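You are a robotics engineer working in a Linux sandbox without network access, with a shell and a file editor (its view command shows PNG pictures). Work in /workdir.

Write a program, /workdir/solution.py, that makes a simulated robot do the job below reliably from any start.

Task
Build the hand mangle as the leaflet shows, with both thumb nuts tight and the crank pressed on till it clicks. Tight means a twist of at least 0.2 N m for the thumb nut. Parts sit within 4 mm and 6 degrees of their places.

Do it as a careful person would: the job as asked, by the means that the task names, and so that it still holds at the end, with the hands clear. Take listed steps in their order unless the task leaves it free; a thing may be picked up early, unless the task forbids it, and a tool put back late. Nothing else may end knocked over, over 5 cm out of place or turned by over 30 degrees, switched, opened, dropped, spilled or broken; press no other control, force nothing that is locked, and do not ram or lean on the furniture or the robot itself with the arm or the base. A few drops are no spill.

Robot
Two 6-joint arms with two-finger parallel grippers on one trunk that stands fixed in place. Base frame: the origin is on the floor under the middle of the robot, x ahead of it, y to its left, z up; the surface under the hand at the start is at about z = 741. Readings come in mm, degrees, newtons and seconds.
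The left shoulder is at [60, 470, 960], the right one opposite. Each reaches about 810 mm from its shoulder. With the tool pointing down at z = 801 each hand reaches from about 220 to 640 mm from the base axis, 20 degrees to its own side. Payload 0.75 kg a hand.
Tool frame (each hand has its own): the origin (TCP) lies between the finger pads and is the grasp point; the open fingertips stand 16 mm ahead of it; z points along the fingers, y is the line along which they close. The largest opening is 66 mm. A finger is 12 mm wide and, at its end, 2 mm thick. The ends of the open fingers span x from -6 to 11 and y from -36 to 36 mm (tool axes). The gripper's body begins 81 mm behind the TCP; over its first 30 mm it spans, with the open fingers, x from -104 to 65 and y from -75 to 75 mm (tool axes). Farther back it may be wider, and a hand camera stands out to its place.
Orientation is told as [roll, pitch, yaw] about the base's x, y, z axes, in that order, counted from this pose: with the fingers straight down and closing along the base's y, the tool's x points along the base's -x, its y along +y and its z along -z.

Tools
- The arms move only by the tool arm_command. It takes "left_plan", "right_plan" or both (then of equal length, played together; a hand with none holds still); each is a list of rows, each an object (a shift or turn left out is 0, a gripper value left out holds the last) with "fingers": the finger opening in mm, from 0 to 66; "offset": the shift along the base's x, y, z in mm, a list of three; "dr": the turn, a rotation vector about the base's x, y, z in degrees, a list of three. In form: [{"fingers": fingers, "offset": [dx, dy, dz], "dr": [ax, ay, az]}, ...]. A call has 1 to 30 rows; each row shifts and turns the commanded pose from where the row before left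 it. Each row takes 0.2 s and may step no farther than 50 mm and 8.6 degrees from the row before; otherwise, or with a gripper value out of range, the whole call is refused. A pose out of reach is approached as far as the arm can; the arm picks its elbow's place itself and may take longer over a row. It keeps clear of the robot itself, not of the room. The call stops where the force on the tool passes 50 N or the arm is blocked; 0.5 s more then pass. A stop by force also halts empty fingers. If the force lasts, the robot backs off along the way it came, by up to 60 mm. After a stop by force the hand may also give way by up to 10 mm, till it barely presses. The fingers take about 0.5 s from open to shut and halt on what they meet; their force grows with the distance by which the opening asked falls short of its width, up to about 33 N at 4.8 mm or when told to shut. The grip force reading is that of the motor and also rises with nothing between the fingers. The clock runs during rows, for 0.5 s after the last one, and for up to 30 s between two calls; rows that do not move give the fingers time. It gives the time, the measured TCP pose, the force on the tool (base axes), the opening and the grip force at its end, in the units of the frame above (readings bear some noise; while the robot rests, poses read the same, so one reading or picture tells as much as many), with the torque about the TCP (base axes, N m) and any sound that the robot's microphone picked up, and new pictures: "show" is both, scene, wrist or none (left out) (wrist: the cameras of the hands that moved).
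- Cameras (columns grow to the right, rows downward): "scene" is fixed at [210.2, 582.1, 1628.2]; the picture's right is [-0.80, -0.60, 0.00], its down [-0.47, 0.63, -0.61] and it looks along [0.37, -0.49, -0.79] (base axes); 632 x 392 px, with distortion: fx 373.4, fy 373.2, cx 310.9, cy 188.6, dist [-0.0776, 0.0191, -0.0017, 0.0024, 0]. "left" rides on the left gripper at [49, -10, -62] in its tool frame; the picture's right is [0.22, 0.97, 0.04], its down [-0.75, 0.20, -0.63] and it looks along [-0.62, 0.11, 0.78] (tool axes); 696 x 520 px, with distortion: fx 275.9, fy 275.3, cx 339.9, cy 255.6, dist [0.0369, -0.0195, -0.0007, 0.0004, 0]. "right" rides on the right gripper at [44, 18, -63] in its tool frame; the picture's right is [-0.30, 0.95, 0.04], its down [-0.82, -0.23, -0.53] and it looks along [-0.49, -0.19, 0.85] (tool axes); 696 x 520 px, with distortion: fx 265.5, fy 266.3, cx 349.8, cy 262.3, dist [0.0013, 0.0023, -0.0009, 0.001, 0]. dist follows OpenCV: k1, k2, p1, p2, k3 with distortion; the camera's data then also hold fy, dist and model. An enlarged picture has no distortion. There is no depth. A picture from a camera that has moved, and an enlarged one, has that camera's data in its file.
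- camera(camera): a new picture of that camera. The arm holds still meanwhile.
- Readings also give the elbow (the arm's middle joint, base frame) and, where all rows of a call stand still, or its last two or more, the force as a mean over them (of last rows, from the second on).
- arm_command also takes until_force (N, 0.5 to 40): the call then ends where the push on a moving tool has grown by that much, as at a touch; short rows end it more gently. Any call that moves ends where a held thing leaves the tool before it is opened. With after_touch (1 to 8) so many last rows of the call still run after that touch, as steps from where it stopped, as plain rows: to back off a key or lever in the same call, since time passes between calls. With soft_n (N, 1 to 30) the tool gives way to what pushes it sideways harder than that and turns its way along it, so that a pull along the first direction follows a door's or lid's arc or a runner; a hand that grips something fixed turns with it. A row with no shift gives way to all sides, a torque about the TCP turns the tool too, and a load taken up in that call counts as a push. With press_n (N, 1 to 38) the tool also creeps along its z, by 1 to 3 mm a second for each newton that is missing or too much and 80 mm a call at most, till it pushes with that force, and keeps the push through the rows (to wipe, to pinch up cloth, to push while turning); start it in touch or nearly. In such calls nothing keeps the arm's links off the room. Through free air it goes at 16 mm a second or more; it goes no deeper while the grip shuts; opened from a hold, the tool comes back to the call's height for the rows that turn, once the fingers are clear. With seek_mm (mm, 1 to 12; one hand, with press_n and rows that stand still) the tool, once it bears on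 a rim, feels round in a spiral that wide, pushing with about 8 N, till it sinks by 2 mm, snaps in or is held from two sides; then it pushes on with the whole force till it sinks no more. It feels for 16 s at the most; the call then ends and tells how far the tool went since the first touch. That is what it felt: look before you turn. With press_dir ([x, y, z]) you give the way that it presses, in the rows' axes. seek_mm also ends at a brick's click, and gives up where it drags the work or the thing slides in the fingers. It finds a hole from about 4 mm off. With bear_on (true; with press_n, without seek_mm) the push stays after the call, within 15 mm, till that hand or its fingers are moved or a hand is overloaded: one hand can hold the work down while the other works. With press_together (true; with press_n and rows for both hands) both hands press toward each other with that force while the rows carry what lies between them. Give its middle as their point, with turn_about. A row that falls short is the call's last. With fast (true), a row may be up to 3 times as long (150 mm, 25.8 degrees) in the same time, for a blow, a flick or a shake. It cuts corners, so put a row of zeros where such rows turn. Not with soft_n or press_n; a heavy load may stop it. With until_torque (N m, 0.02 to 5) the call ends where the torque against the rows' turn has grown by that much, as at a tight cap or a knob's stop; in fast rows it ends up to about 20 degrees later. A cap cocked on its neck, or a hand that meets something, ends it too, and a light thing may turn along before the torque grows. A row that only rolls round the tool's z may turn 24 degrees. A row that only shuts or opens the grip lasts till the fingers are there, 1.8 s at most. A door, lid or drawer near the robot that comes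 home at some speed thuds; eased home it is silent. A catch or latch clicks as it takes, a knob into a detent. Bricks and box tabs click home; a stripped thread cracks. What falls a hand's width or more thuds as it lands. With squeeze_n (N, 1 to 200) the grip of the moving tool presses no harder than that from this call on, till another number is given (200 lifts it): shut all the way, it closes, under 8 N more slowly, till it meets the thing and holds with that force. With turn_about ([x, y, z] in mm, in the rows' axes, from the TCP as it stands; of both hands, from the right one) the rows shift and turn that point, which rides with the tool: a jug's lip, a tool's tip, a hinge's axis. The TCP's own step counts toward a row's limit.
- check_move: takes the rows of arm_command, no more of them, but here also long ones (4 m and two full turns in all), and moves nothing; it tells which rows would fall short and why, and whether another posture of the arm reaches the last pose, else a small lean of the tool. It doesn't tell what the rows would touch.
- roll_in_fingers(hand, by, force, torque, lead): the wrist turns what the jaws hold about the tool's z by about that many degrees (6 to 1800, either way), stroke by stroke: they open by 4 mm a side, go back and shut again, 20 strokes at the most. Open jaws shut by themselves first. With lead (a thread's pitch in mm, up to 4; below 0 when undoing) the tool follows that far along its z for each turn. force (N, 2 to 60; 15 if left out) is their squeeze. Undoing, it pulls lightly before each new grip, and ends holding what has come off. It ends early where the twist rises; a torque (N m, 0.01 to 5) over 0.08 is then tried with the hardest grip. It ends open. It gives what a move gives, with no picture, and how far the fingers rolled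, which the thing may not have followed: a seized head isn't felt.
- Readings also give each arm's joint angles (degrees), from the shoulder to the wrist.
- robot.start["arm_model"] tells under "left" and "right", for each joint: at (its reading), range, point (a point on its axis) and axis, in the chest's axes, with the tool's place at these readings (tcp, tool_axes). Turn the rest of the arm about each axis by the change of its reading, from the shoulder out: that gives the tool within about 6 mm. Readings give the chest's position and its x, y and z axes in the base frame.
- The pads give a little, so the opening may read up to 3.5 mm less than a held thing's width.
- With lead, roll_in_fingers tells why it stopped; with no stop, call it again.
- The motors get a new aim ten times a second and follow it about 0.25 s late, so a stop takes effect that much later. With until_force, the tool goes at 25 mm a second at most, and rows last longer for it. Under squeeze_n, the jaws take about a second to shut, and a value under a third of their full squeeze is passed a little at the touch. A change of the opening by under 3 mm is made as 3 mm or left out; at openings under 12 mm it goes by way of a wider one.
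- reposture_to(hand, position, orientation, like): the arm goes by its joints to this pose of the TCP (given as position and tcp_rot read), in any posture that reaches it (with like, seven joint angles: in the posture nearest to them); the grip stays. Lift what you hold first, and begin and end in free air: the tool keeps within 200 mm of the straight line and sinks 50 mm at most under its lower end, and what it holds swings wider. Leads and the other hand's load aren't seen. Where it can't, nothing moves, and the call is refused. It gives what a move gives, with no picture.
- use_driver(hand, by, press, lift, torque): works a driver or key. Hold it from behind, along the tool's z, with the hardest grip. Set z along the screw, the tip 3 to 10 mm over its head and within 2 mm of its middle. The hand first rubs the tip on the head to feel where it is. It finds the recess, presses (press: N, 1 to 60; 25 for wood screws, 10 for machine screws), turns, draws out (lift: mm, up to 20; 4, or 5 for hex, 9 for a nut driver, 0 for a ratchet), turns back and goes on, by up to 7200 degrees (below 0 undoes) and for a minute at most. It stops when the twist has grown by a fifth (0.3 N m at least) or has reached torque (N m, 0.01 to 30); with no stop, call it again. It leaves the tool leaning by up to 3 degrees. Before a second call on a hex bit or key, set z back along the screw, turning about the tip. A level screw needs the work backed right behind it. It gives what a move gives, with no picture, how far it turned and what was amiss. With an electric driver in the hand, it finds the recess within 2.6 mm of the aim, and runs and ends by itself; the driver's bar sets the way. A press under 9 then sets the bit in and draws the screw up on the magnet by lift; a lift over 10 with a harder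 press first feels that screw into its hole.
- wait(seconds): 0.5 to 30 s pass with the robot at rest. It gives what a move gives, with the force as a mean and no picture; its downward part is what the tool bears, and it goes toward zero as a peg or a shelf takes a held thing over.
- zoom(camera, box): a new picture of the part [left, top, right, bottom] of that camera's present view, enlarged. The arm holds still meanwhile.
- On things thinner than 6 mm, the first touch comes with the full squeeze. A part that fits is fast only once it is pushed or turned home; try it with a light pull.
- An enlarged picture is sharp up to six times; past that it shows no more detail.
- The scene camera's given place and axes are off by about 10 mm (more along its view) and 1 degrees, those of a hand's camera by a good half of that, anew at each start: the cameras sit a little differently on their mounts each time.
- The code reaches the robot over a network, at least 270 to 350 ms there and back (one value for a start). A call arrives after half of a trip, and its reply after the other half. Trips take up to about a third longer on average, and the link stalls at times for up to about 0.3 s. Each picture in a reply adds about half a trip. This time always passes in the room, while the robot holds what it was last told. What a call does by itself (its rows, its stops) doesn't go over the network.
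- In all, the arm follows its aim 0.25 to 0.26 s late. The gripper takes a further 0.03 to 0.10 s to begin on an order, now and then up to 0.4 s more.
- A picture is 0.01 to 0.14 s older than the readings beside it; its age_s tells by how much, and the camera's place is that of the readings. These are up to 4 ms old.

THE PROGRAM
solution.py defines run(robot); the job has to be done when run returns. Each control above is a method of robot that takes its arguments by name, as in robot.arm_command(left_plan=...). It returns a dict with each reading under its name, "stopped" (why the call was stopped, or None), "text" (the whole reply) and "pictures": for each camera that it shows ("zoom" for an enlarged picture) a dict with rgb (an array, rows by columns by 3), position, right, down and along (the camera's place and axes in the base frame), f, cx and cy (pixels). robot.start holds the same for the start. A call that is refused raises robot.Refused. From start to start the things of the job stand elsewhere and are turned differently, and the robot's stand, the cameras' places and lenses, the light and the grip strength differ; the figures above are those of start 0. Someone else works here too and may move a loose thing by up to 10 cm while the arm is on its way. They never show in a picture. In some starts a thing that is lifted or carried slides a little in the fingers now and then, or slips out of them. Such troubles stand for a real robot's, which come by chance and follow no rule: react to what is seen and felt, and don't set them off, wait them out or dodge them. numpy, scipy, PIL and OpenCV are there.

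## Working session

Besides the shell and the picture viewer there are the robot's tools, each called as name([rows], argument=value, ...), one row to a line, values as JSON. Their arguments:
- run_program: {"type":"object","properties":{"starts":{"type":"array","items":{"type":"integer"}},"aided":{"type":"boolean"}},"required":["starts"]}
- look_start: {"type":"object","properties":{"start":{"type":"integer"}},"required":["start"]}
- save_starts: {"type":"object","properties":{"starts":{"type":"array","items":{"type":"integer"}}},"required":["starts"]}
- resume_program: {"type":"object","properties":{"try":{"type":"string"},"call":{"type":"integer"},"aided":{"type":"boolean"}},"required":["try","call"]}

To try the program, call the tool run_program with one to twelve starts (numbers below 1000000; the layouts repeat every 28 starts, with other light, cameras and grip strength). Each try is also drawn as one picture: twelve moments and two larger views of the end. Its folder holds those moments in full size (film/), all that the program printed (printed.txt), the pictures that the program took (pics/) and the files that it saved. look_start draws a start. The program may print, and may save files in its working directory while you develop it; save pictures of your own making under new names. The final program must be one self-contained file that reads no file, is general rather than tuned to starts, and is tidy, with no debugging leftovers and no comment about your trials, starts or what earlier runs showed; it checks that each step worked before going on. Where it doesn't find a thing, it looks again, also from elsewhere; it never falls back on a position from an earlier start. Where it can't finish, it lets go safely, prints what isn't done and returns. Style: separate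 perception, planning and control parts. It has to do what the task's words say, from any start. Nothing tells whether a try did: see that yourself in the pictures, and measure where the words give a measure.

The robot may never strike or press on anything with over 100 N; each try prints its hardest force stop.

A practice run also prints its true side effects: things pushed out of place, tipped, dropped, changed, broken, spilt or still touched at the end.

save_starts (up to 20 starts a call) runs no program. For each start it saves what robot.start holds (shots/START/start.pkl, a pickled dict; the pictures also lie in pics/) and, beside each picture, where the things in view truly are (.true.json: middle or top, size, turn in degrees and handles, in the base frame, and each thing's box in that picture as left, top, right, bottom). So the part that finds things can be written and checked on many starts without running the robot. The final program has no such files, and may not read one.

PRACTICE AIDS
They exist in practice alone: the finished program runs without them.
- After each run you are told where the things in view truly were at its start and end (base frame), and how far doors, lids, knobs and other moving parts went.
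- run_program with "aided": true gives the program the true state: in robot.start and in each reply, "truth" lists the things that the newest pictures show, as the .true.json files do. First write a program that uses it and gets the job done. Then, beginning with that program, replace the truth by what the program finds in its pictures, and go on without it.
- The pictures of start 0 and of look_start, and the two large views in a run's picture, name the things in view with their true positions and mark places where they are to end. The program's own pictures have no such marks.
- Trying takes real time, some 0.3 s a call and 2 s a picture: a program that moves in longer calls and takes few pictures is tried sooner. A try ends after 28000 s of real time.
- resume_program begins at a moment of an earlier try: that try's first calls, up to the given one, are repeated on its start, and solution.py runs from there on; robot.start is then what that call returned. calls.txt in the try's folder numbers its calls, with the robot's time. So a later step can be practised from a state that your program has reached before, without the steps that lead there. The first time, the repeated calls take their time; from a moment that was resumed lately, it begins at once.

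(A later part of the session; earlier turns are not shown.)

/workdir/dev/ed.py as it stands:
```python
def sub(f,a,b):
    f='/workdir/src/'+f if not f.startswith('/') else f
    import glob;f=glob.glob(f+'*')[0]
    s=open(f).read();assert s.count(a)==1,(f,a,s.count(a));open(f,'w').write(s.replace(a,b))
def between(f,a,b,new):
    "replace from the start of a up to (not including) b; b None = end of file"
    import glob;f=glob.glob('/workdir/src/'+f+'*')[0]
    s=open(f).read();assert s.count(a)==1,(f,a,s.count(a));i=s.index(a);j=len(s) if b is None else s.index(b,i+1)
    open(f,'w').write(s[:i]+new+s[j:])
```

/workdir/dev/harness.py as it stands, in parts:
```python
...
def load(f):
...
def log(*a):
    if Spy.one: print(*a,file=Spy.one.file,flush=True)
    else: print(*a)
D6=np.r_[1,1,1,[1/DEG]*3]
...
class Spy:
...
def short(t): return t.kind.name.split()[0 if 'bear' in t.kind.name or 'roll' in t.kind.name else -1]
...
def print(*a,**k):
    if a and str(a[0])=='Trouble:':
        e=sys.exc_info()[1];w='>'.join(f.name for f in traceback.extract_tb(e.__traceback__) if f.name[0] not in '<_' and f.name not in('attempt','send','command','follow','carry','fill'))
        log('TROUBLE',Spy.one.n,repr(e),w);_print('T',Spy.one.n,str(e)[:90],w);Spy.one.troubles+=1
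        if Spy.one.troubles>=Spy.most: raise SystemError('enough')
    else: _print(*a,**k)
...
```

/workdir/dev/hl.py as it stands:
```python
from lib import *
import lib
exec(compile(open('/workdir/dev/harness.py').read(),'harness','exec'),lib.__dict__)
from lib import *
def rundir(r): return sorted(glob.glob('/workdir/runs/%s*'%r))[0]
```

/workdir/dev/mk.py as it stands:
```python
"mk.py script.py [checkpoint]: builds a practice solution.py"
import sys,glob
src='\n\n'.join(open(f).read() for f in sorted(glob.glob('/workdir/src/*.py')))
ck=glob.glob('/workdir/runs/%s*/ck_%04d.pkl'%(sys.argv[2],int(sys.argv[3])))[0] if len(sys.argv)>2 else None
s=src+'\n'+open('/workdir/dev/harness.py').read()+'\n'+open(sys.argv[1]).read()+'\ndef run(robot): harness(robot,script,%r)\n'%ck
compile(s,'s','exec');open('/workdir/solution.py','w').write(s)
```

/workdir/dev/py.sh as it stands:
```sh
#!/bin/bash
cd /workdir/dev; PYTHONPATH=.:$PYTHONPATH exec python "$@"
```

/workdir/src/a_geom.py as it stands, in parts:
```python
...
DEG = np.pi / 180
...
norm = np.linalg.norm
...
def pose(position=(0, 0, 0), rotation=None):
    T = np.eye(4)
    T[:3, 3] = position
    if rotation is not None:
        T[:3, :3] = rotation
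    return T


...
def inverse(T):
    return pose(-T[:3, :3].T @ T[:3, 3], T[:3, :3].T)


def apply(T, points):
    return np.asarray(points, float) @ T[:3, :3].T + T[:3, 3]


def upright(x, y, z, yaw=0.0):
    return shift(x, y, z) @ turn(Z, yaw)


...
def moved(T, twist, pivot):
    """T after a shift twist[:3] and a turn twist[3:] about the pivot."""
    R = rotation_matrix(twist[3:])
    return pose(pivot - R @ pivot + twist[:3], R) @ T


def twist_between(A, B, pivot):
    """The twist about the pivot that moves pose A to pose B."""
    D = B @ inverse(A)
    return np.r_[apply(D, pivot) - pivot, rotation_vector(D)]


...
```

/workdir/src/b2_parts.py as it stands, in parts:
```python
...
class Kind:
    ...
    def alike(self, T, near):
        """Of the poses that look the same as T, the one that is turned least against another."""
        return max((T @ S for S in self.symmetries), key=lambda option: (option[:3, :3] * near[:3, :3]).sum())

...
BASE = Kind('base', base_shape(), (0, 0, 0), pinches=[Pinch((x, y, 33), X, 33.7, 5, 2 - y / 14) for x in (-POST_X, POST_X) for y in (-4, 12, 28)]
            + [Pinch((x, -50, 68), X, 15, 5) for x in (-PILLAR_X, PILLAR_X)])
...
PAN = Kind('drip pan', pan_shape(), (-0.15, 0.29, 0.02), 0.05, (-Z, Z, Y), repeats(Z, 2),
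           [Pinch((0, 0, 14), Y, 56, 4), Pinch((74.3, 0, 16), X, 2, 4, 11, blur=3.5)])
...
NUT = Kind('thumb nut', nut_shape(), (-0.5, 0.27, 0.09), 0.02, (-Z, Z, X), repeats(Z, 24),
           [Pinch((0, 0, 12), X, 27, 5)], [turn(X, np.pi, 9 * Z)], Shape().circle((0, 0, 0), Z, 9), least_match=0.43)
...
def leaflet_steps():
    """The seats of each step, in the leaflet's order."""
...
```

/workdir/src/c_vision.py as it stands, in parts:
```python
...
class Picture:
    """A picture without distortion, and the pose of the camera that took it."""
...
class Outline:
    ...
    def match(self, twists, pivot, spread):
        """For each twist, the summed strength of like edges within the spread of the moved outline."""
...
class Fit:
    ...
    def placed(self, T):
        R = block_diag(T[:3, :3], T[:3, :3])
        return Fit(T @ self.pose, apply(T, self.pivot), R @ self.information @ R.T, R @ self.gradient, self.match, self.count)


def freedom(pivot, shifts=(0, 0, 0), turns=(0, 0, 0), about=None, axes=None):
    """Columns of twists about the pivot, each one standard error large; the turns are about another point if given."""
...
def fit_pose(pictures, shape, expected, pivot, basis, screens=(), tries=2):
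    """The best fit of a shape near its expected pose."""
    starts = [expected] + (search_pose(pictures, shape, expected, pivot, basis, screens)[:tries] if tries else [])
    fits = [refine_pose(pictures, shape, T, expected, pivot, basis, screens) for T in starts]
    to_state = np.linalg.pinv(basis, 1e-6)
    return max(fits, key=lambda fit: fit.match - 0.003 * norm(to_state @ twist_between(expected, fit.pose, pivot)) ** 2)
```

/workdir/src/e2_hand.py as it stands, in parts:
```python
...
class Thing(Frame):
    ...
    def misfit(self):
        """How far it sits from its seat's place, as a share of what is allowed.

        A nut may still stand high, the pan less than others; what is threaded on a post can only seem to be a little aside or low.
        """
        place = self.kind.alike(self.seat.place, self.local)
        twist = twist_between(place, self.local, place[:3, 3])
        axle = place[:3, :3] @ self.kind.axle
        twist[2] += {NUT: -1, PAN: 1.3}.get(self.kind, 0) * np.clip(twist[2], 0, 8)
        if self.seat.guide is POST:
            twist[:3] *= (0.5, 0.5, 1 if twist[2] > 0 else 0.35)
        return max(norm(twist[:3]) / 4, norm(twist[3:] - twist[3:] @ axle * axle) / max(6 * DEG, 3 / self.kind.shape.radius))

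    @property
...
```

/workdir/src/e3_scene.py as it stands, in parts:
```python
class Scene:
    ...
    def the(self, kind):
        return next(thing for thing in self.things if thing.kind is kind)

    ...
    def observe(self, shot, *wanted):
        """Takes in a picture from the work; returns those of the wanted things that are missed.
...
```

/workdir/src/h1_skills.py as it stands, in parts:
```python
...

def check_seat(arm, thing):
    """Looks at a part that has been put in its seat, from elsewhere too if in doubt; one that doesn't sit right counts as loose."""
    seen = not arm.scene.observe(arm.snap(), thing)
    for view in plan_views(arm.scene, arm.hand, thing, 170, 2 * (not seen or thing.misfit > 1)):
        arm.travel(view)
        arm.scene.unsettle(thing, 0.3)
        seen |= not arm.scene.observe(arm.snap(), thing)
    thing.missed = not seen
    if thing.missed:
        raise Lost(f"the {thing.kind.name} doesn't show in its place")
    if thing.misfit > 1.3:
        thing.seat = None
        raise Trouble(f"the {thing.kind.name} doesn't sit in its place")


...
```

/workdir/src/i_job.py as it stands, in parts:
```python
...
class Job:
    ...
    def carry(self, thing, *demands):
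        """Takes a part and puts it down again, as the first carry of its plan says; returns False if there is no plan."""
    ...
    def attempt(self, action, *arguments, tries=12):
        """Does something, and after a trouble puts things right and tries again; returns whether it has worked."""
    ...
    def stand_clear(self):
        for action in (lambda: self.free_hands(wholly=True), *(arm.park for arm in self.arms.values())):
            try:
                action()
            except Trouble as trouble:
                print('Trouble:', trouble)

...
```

```bash
cd /workdir; cat runs/063_start123/pics/040_*.json | head -c 600; echo; cat > /tmp/mont.py <<'E'
import sys,glob,cv2,numpy as np
d=glob.glob('/workdir/runs/%s*'%sys.argv[1])[0];ims=[]
w=int(sys.argv[2]);cols=1400//w
for n in sys.argv[3:]:
    rng=range(int(n.split('-')[0]),int(n.split('-')[-1])+1)
    for k in rng:
        for f in glob.glob(d+'/pics/%03d_*.png'%k):
            im=cv2.resize(cv2.imread(f),(w,w*3//4),interpolation=cv2.INTER_AREA);cv2.putText(im,f.split('/')[-1][:5],(3,14),0,.5,(0,255,255),1);ims.append(im)
while len(ims)%cols: ims.append(ims[0]*0)
cv2.imwrite('/workdir/m.png',np.vstack([np.hstack(ims[i:i+cols]) for i in range(0,len(ims),cols)]))
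E
cp /tmp/mont.py dev/mont2.py; grep camera runs/063_start123/calls.txt | awk '{n++; if ($2>300 && $2<400) printf "%d:%s(#%s) ",n,$2,$1}'; python dev/mont2.py 063_start123 280 48-62
```

```text
{"position": [358.1, 156.4, 1119.0], "right": [-0.6665, 0.5887, -0.4574], "down": [0.6563, 0.7544, 0.0145], "along": [0.3536, -0.2905, -0.8892], "f": 268.1, "cx": 365.9, "cy": 256.0, "fy": 267.8, "dist": [-0.0277, 0.0218, -0.0009, 0.0001, 0], "model": "radial", "age_s": 0.045}
48:311.1(#139) 49:313.6(#141) 50:319.4(#145) 51:332.2(#148) 52:339.2(#153) 53:350.4(#157) 54:352.9(#159) 55:358.6(#163) 56:363.0(#165) 57:365.4(#167) 58:367.4(#169) 59:370.1(#171) 60:372.6(#173) 61:375.6(#176) 62:380.6(#180) 63:396.9(#184) 64:399.2(#186) 
```

View /workdir/m.png

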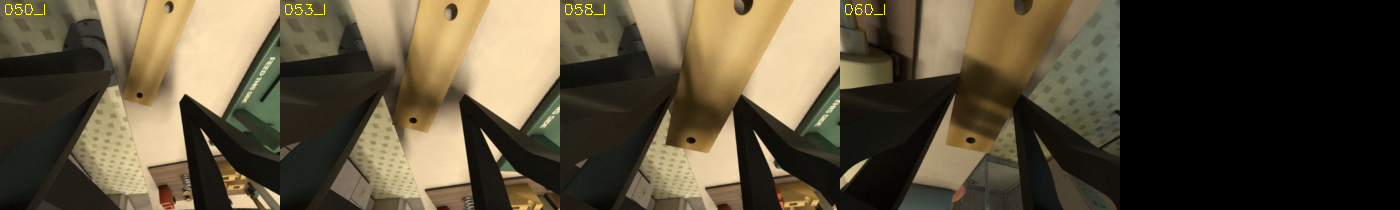

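```bash
cd /workdir; python dev/mont2.py 063_start123 460 157-180
```

```text
(no output)
```

View /workdir/m.png

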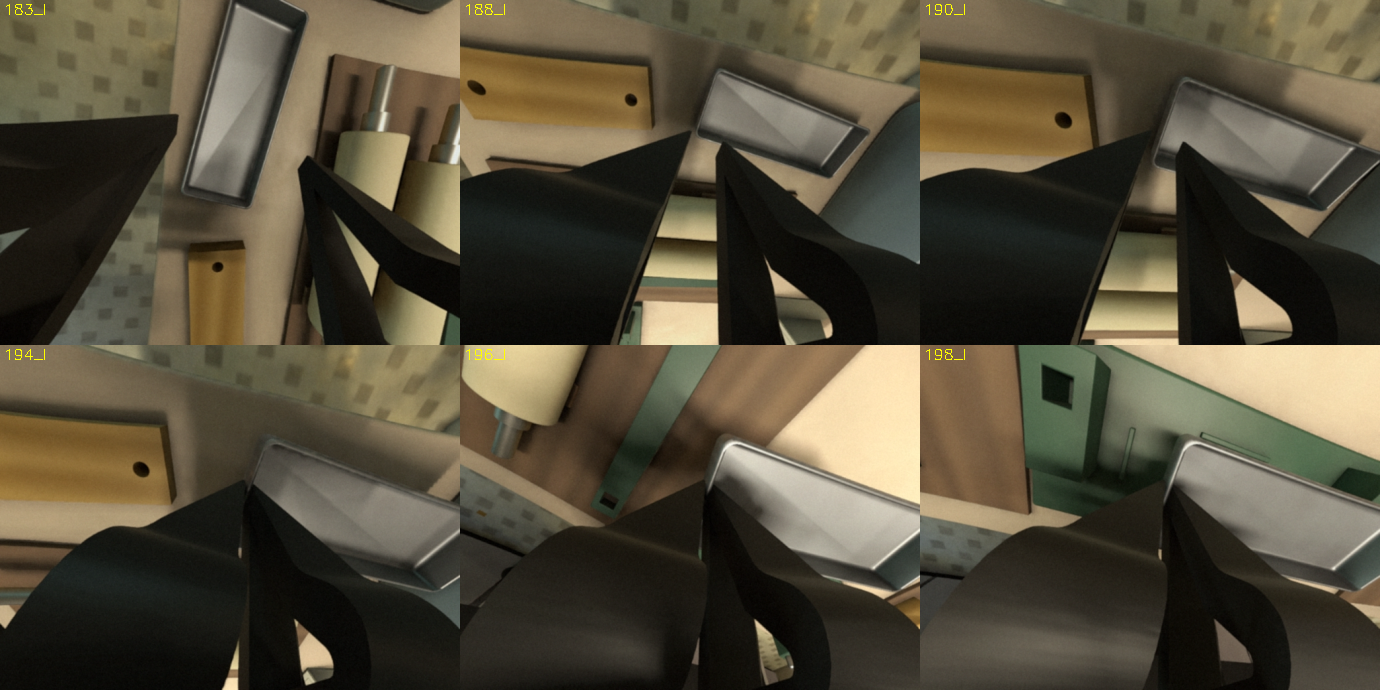

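```bash
cd /workdir; ls runs/063_start123/pics | grep png | awk -F_ '$1>178 && $1<225' | tr '\n' ' '; sed -n 178,215p runs/063_start123/calls.txt | awk '{printf "%s:%s:%s ",$1,$2,substr($4,1,3)}'; python dev/mont2.py 063_start123 460 182-200
```

```text
183_left.png 188_left.png 190_left.png 194_left.png 196_left.png 198_left.png 201_left.png 203_left.png 205_left.png 208_left.png 212_left.png 217_right.png 219_right.png 178:378.1:arm 179:380.2:arm 180:380.6:cam 181:389.2:arm 182:390.4:arm 183:396.6:arm 184:396.9:cam 185:398.9:arm 186:399.2:cam 187:401.7:arm 188:402.9:arm 189:404.3:arm 190:405.5:arm 191:406.7:arm 192:408.0:arm 193:409.2:arm 194:409.5:cam 195:416.9:arm 196:417.9:arm 197:418.2:cam 198:421.7:arm 199:422.0:cam 200:424.5:arm 201:424.8:cam 202:427.2:arm 203:427.5:cam 204:429.1:arm 205:430.3:arm 206:431.7:arm 207:432.7:arm 208:433.1:cam 209:434.7:arm 210:435.9:arm 211:438.0:arm 212:438.3:cam 213:439.9:arm 214:443.5:arm 215:443.8:cam 
```

View /workdir/m.png

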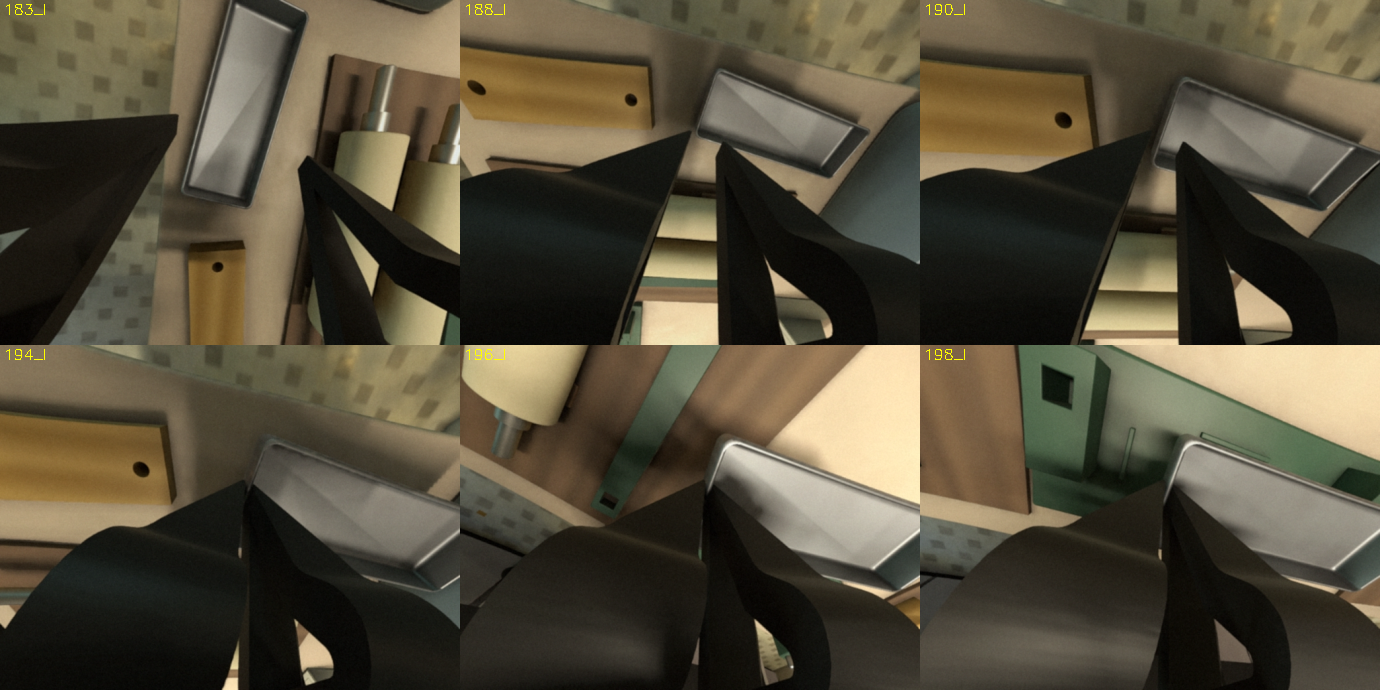

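```bash
cd /workdir; python dev/mont2.py 063_start123 690 208 212; cp m.png m1.png;  python dev/mont2.py 063_start126 230 120-215; grep -h "PICK pan\|PUT pan\|TROUBLE.*pan" runs/060_start98/log.txt runs/060_start111/log.txt runs/062_start120/log.txt | cut -c1-170
```

```text
PICK pan left pinch (74.3, 0, 16) skew [0. 0.] lean 16/15 from [687.4 221.7 752.8] to [471.2  52.  761.1] seat t220
PUT pan left pinch (74.3, 0, 16) skew [0. 0.] lean 17/7 from [689.8 214.3 783. ] to [471.2  52.  761.1] seat t238
TROUBLE 123 Trouble("the drip pan doesn't sit in its place") put>check_seat
PICK pan left pinch (0, 0, 14) skew [0. 0.] lean 9/7 from [473.8  50.4 763.1] to [470.8  52.7 761.1] seat t273
PUT pan left pinch (0, 0, 14) skew [0. 0.] lean 9/7 from [475.8  49.7 796.3] to [470.8  52.7 761.1] seat t291
PICK pan left pinch (74.3, 0, 16) skew [-20. -22.] lean 5/7 from [657.9  87.3 750.3] to [415.  -74.7 755.5] seat t256
PUT pan left pinch (74.3, 0, 16) skew [0. 0.] lean 23/19 from [659.8  58.6 802.2] to [664.  406.  743.5] table t269
PICK pan left pinch (74.3, 0, 16) skew [0. 0.] lean 7/7 from [661.3 406.4 743.3] to [414.9 -75.1 755.4] seat t281
PUT pan left pinch (74.3, 0, 16) skew [0. 0.] lean 8/9 from [660.8 406.9 775.5] to [414.9 -75.1 755.4] seat t292
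PICK pan left pinch (74.3, 0, 16) skew [-20. -12.] lean 21/22 from [590.   72.5 736.5] to [496.  -56.  731.6] table t239
PUT pan left pinch (74.3, 0, 16) skew [0. 0.] lean 25/28 from [590.   51.1 768.7] to [524.  -84.  731.5] table t253
TROUBLE 120 Lost("the drip pan doesn't go into its place") put
PUT pan left pinch (74.3, 0, 16) skew [0. 0.] lean 0/21 from [ 282.5  571.  1068.9] to [664.  378.  731.3] table t310
PICK pan left pinch (74.3, 0, 16) skew [0. 0.] lean 15/15 from [670.4 377.1 731.4] to [ 406.6 -117.6  743.1] seat t326
PUT pan left pinch (74.3, 0, 16) skew [0. 0.] lean 14/16 from [672.4 378.5 751.8] to [ 406.6 -117.6  743.1] seat t337
TROUBLE 176 Trouble("the drip pan doesn't sit in its place") put>check_seat
PICK pan right pinch (0, 0, 14) skew [0. 0.] lean 5/0 from [ 405.1 -113.7  747.6] to [ 406.4 -117.5  743.2] seat t375
PUT pan right pinch (0, 0, 14) skew [0. 0.] lean 5/0 from [ 404.5 -113.4  781.3] to [ 406.4 -117.5  743.2] seat t387
```

View /workdir/m1.png

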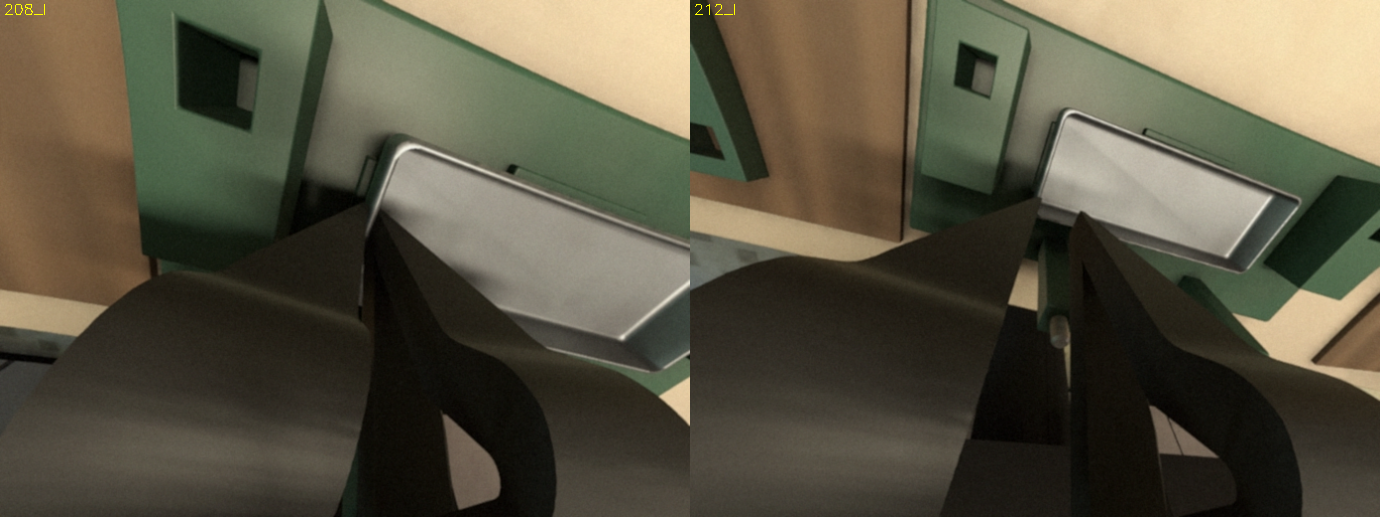

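View /workdir/m.png

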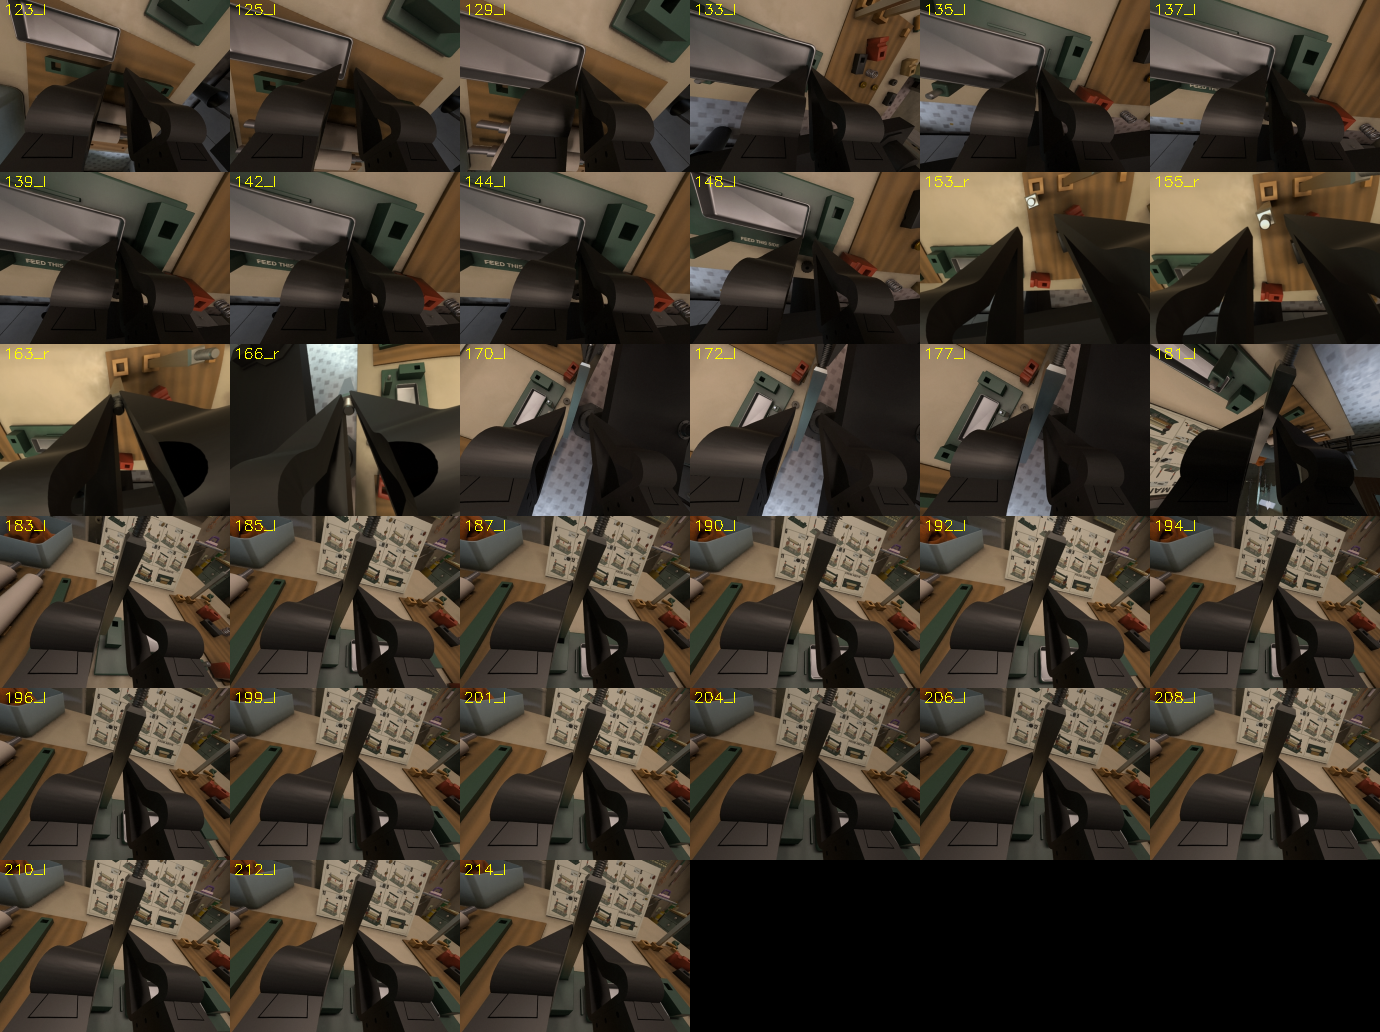

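```bash
cd /workdir; grep -n "blur" src/*.py | cut -c1-170; cat > /tmp/pan1.py <<'E'
from hl import *
import re
lib.log=lambda *a:None
for d in sorted(glob.glob('/workdir/runs/05[3-9]_*')+glob.glob('/workdir/runs/06[02]_*')):
    try: L=open(d+'/log.txt').read().splitlines()
    except: continue
    on=False;looks=[]
    for l in L:
        if l.startswith('PUT pan') and ' seat ' in l: on=True;looks=[];pin=l.split('pinch')[1][:8]
        elif on and (l.startswith('TROUBLE') or 'seated' in l):
            on=False;out=[]
            for n in looks[-3:]:
                try: S,shot,wanted=load(d+'/look_%04d.pkl'%n)
                except Exception as e: continue
                p=S.the(PAN)
                if not p.seat: continue
                S.observe(shot,*wanted)
                place=p.kind.alike(p.seat.place,p.local)
                tw=twist_between(place,p.local,place[:3,3])*D6
                top=apply(p.local-place,p.kind.shape.vertices)[:,2].max()
                out.append('top %.1f mis %.2f %s'%(top,p.misfit,tw[:5]))
            print(d[-12:],pin,l[:7],' | '.join(out))
        elif on:
            m=re.match(r'  #(\d+) .*pan',l)
            if m: looks.append(int(m[1]))
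E
dev/py.sh /tmp/pan1.py | cut -c1-230
```

```text
src/b2_parts.py:139:    Where the camera then sees only a corner of the part, that may seem higher than it is, by the blur.
src/b2_parts.py:148:    blur: float = 0.0
src/b2_parts.py:254:           [Pinch((0, 0, 14), Y, 56, 4), Pinch((74.3, 0, 16), X, 2, 4, 11, blur=3.5)])
src/c_vision.py:189:    """The best poses within the basis' freedom, as far as that shows, by an annealed random search on blurred edges."""
src/e1_detect.py:39:        blur = max(0.7, 0.5 * self.cell * float(np.median(sharpness[::8, ::8])))
src/e1_detect.py:40:        gain = np.hypot(1, blur / 1.3)
src/e1_detect.py:42:        return (4000 * cv2.GaussianBlur(image, (0, 0), blur)).astype(np.int16)
src/h1_skills.py:126:        self.spare = (self.seat.spare if self.seat else 3.2) + carry.pinch.blur
/053_start18  (0, 0,     seat top -1.0 mis 0.40 [ 0.7  0.7 -1.2  0.   0.2]
/053_start19  (0, 0,     seat top -1.0 mis 0.43 [ 0.4  0.8 -1.5 -0.1  0.3]
/053_start42  (0, 0,  TROUBLE 
/053_start44  (0, 0,     seat top -0.9 mis 0.43 [ 0.9  0.6 -1.3 -0.2  0.2]
/054_start28  (0, 0,     seat top -0.3 mis 0.45 [-0.9  0.5 -1.5 -1.3  0.4]
/054_start29  (0, 0,     seat top 0.2 mis 0.47 [-0.9 -1.4 -0.9  0.2  0.8]
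/054_start30  (0, 0,     seat top 0.1 mis 0.32 [ 0.5 -0.6 -1.   0.5  0.6]
/054_start31  (0, 0,     seat top -0.1 mis 0.45 [-1.2  1.  -0.9  0.2 -0.6]
/054_start70  (0, 0,     seat top -1.0 mis 0.43 [ 0.9  0.7 -1.3 -0.1  0.1]
/054_start72  (0, 0,     seat top -0.7 mis 0.38 [ 0.7 -0.6 -1.2 -0.1  0.4]
/055_start30  (0, 0,     seat top -0.0 mis 0.39 [ 1.   0.8 -0.9  0.5  0.5]
/055_start32  (0, 0,     seat top -0.4 mis 0.22 [ 0.5 -0.1 -0.7  0.2 -0.2]
/055_start33  (0, 0,     seat top 0.6 mis 0.18 [ 0.6  0.1 -0.4 -0.5 -0.7]
/055_start34  (0, 0,     seat top -0.4 mis 0.35 [-0.4  0.8 -1.1  0.1  0.5]
/055_start35  (0, 0,     seat top 0.2 mis 0.26 [ 0.1  0.9 -0.6 -0.2 -0.5]
/055_start36  (0, 0,     seat top -1.3 mis 0.44 [-0.6  0.6 -1.5 -0.1 -0.1]
/055_start37  (0, 0,     seat top 0.1 mis 0.40 [-0.3 -1.3 -0.8  0.5  0.5]
/055_start38  (0, 0,     seat top -1.0 mis 0.45 [ 0.9  0.8 -1.3 -0.2  0.2]
/055_start39  (0, 0,     seat top 0.2 mis 0.42 [-1.5  0.5 -0.7  0.5 -0.5]
/055_start40  (0, 0,     seat top 0.7 mis 0.40 [-1.3 -0.7 -0.6  0.6  0.8]
/055_start41  (0, 0,     seat top -0.8 mis 0.44 [-0.7  0.9 -1.3 -0.2  0.3]
/055_start72  (0, 0,  TROUBLE top 6.0 mis 1.77 [ 1.7  2.8  2.7  2.3 -1.7] | top 8.0 mis 2.42 [ 2.9  3.2  3.8  4.3 -1.7] | top 7.8 mis 2.97 [ 1.9  3.3  4.9  3.3 -1. ]
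/055_start72  (0, 0,     seat top 0.2 mis 0.42 [-1.   1.1 -0.8 -0.1  0.7]
/059_start20  (0, 0,     seat top -1.3 mis 0.40 [ 0.3 -0.2 -1.6 -0.4  0.1]
/059_start21  (0, 0,     seat top -0.2 mis 0.42 [ 0.6 -1.4 -0.7  0.  -0.4]
/059_start22  (0, 0,     seat top -0.7 mis 0.33 [ 0.2  0.6 -1.2  0.1  0.3]
/059_start23  (0, 0,     seat top -0.3 mis 0.53 [-1.5  1.  -1.2  0.6 -0.5]
/059_start24  (0, 0,     seat top -0.4 mis 0.41 [-1.1  0.  -1.2 -0.2  0.6]
/059_start25  (0, 0,     seat top 0.4 mis 0.41 [ 0.3  1.4 -0.8  1.2 -0.4]
/059_start26  (0, 0,     seat top 0.2 mis 0.25 [ 0.5  0.8 -0.4 -0.3 -0.3]
/059_start27  (74.3,     seat top -0.6 mis 0.52 [ 1.7  0.9 -0.9  0.5 -0. ]
/059_start43  (0, 0,     seat top -0.1 mis 0.47 [ 1.3  0.8 -1.1  0.6  0.6]
/059_start45  (0, 0,     seat top -0.8 mis 0.37 [ 0.7  0.5 -1.3 -0.1  0.3]
/059_start46  (0, 0,     seat top -0.6 mis 0.32 [-0.2  0.8 -1.   0.2  0.3]
/059_start47  (0, 0,     seat top -0.1 mis 0.38 [ 1.1  0.5 -0.9  0.1  0.6]
060_start100  (0, 0,     seat top -0.7 mis 0.64 [-1.3 -1.8 -1.2  0.   0.4]
060_start101  (0, 0,     seat top -0.1 mis 0.40 [ 1.2  0.9 -0.4 -0.3  0.1]
060_start104  (0, 0,     seat top -1.0 mis 0.39 [ 0.5  0.5 -1.4 -0.   0.3]
060_start105  (0, 0,     seat top -0.1 mis 0.41 [ 1.2  1.  -0.6 -0.2 -0.3]
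060_start106  (0, 0,     seat top -0.7 mis 0.42 [ 0.9  0.9 -1.1 -0.1 -0.3]
060_start107  (0, 0,     seat top -0.6 mis 0.38 [-0.6  1.  -1.   0.2 -0.3]
060_start109  (0, 0,     seat top -1.1 mis 0.44 [ 0.5  0.9 -1.4 -0.1  0.2]
060_start111  (74.3,     seat top -1.1 mis 0.51 [ 1.  -1.1 -1.4  0.4 -0.1]
/060_start91  (0, 0,     seat top 0.3 mis 0.31 [ 0.5  0.9 -0.6  0.1 -0.6]
/060_start95  (0, 0,     seat top -0.3 mis 0.47 [-0.3 -1.5 -1.1  0.   0.6]
/060_start98  (74.3,  TROUBLE top 5.7 mis 2.29 [1.6 3.  3.7 3.2 0.4] | top 4.8 mis 1.49 [1.5 3.7 1.9 4.  0.8] | top 5.8 mis 1.50 [1.4 3.5 2.  6.2 0.6]
/060_start98  (0, 0,     seat top -1.3 mis 0.46 [ 0.7  0.7 -1.6 -0.   0.2]
/060_start99  (0, 0,     seat top -1.0 mis 0.49 [ 1.   0.8 -1.5 -0.2  0.4]
062_start112  (0, 0,     seat top -1.1 mis 0.37 [ 0.4 -0.7 -1.3  0.1  0.1]
062_start113  (0, 0,     seat top -1.1 mis 0.41 [ 0.6  0.6 -1.4 -0.2  0.1]
062_start114  (0, 0,     seat top -1.1 mis 0.43 [ 0.7  0.9 -1.3 -0.   0.2]
062_start115  (0, 0,     seat top -0.9 mis 0.43 [-0.8  1.  -1.2 -0.  -0.2]
062_start116  (0, 0,     seat top -0.1 mis 0.28 [-0.7  0.8 -0.2  0.   0.1]
062_start117  (0, 0,     seat top 0.4 mis 0.41 [ 1.4  0.6 -0.5 -0.4 -0.6]
062_start118  (0, 0,     seat top -0.7 mis 0.48 [-0.8 -1.3 -1.2  0.3  0.4]
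062_start120  (74.3,  TROUBLE top 5.9 mis 1.54 [-2.  -1.2  2.5 -2.   2. ] | top 8.7 mis 1.74 [-2.5 -1.6  2.7 -4.4  3.1] | top 10.5 mis 2.65 [-3.6 -1.8  4.3 -4.5  3.3]
062_start120  (0, 0,     seat top -0.4 mis 0.38 [ 1.2 -0.2 -0.9  0.   0.4]
062_start121  (0, 0,     seat top -1.0 mis 0.48 [ 1.  -0.9 -1.3 -0.2  0.1]
062_start122  (0, 0,     seat top -0.6 mis 0.41 [ 0.8  0.9 -1.1 -0.1  0.3]
062_start124  (0, 0,     seat top -0.8 mis 0.43 [ 0.8  0.9 -1.3 -0.2  0.3]
062_start125  (0, 0,  TROUBLE 
062_start125  (0, 0,     seat top -1.5 mis 0.45 [ 0.3  0.8 -1.6  0.1  0. ]
```

```bash
cd /workdir; sed -n '/^def refine_pose/,$p' src/c_vision.py | grep -n "^def \|\"\"\""; sed -n '/^class Shot/,/^class Thing/p' src/e2_hand.py | head -24; cat > /tmp/pan2.py <<'E'
from hl import *
import json
for run,n,b,yaw in (('063_start123','212_left',(443,-14,789),-95),('063_start126','148_left',(458,56,798),-107)):
    f=rundir(run)+'/pics/'+n;d=json.load(open(f+'.json'));d['rgb']=cv2.imread(f+'.png')[...,::-1]
    cam=pose(d['position'],np.c_[d['right'],d['down'],d['along']])
    p=Picture(d,cam)
    T=upright(b[0],b[1],b[2]-48.5,yaw*DEG);place=leaflet_steps()[0][0].place
    best=None
    for k in range(6):
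        P=T@place;piv=apply(P,PAN.shape.middle)
        P=moved(P,np.r_[np.random.randn(3)*6,0,0,0],piv)
        fp=fit_pose([p],PAN.shape,P,piv,freedom(piv,8,3),(),3)
        if best is None or fp.match>best.match: best=fp
    B=best.pose@inverse(place)
    fb=fit_pose([p],BASE.shape,B,piv,freedom(piv,4,3),PAN.shape.placed(best.pose),4)
    loc=inverse(fb.pose)@best.pose
    print(run,'%.2f %.2f'%(best.match,fb.match),twist_between(place,loc,place[:3,3])*D6,'top %.1f'%apply(loc-place,PAN.shape.vertices)[:,2].max())
E
dev/py.sh /tmp/pan2.py
```

```text
1:def refine_pose(pictures, shape, T, expected, pivot, basis, screens=(), reaches=(6, 3)):
2:    """Robust least squares on the nearest edges, drawn toward the expected pose as the basis allows."""
30:def fit_pose(pictures, shape, expected, pivot, basis, screens=(), tries=2):
31:    """The best fit of a shape near its expected pose."""
class Shot(Picture):
    """A picture from a hand's camera."""

    def __init__(self, hand, data):
        self.hand = hand
        self.reading = hand.linkage.joints(camera_reading(data) @ inverse(hand.mount))
        super().__init__(data, None, hand.screens())
        self.fits = {}
        self.renew()

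    def renew(self):
        self.camera = self.hand.tool_at(self.reading) @ self.hand.camera.local

    @contextmanager
    def moment(self):
        """Puts the estimate of the hand back for a while to the posture in which the picture was taken."""
        now = self.hand.joints.reading
        self.hand.follow(self.reading)
        self.renew()
        yield
        self.renew()
        self.hand.follow(now)

    def sight(self, shape, T):
063_start123 0.74 0.44 [ 5.5 -2.2 -5.   0.6 -7.4 -1.2] top 4.9
063_start126 0.91 0.71 [ 0.8 -0.4  0.9 -0.3 -2.6  0.4] top 4.4
```

```bash
cd /workdir/dev; python - <<'E'
from ed import *
sub('e2','''        A nut may still stand high, the pan less than others; what is threaded on a post can only seem to be a little aside or low.
''','''        A nut may still stand high, but no corner of the pan may ride on the base's ribs.
        What is threaded on a post can only seem to be a little aside or low.
''')
sub('e2','''        twist[2] += {NUT: -1, PAN: 1.3}.get(self.kind, 0) * np.clip(twist[2], 0, 8)
''','''        if self.kind is NUT:
            twist[2] -= np.clip(twist[2], 0, 8)
''')
sub('e2','''        return max(norm(twist[:3]) / 4, norm(twist[3:] - twist[3:] @ axle * axle) / max(6 * DEG, 3 / self.kind.shape.radius))
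''','''        riding = apply(self.local - place, self.kind.shape.vertices)[:, 2].max() * (self.kind is PAN)
        return max(riding / 1.3, norm(twist[:3]) / 4, norm(twist[3:] - twist[3:] @ axle * axle) / max(6 * DEG, 3 / self.kind.shape.radius))
''')
sub('h1','''def check_seat(arm, thing):
''','''def check_seat(arm, thing, doubtful):
''')
sub('h1','''170, 2 * (not seen or thing.misfit > 1)):''','''170, 2 * (doubtful or not seen or thing.misfit > 1)):''')
sub('h1','''        check_seat(arm, thing)
''','''        check_seat(arm, thing, carry.pinch.blur > 0)
''')
E
cat > /tmp/pan3.py <<'E'
from hl import *
for d in sorted(glob.glob('/workdir/runs/059_*')+glob.glob('/workdir/runs/06[02]_*')):
    fs=sorted(glob.glob(d+'/ck_*.pkl'))
    S=load(fs[-1]).scene
    print(d[-8:],' '.join('%s %.1f'%(short(t),t.misfit) for t in S.things if t.seat and (t.kind is PAN or t.misfit>.8)),end=' | ')
E
./py.sh /tmp/pan3.py; cat > x3.py <<'E'
Spy.most=8
def script(job):
    job.steps=job.steps
    job.attempt(job.make_room,tries=6)
    job.attempt(job.fill,job.steps[0][0]);job.stand_clear()
E
python mk.py x3.py
```

```text
_start20 pan 0.4 | _start21 pan 0.6 | _start22 pan 0.4 | _start23 pan 0.5 | _start24 pan 0.3 | _start25 pan 0.3 | _start26 pan 0.4 | _start27 pan 0.4 crank 1.1 | _start43 pan 0.4 crank 1.0 | _start45 post 1.0 pan 1.1 nut 0.9 | _start46 pan 0.7 | _start47 post 1.7 pan 1.5 | start100 pan 0.3 | start101 pan 0.6 | start104 pan 0.3 | start105 pan 0.5 | start106 pan 0.9 | start107 pan 1.0 washer 1.0 | start109 pan 0.5 red 0.8 crank 0.9 | start111 pan 0.3 | _start91 pan 0.3 | _start95 pan 0.6 washer 0.9 | _start98 pan 1.1 crank 1.1 | _start99 pan 1.1 crank 1.6 | start112 pan 0.4 crank 1.2 | start113 pan 0.3 crank 1.2 | start114 pan 0.8 | start115 pan 0.6 red 1.1 black 1.0 crank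 1.1 | start116 pan 0.6 crank 1.3 | start117 pan 0.5 crank 1.2 | start118 post 2.8 pan 0.3 | start120 pan 1.0 | start121 post 2.8 pan 0.5 | start122 pan 0.3 crank 1.6 | start124 pan 0.6 | start125 pan 0.4 | 
```

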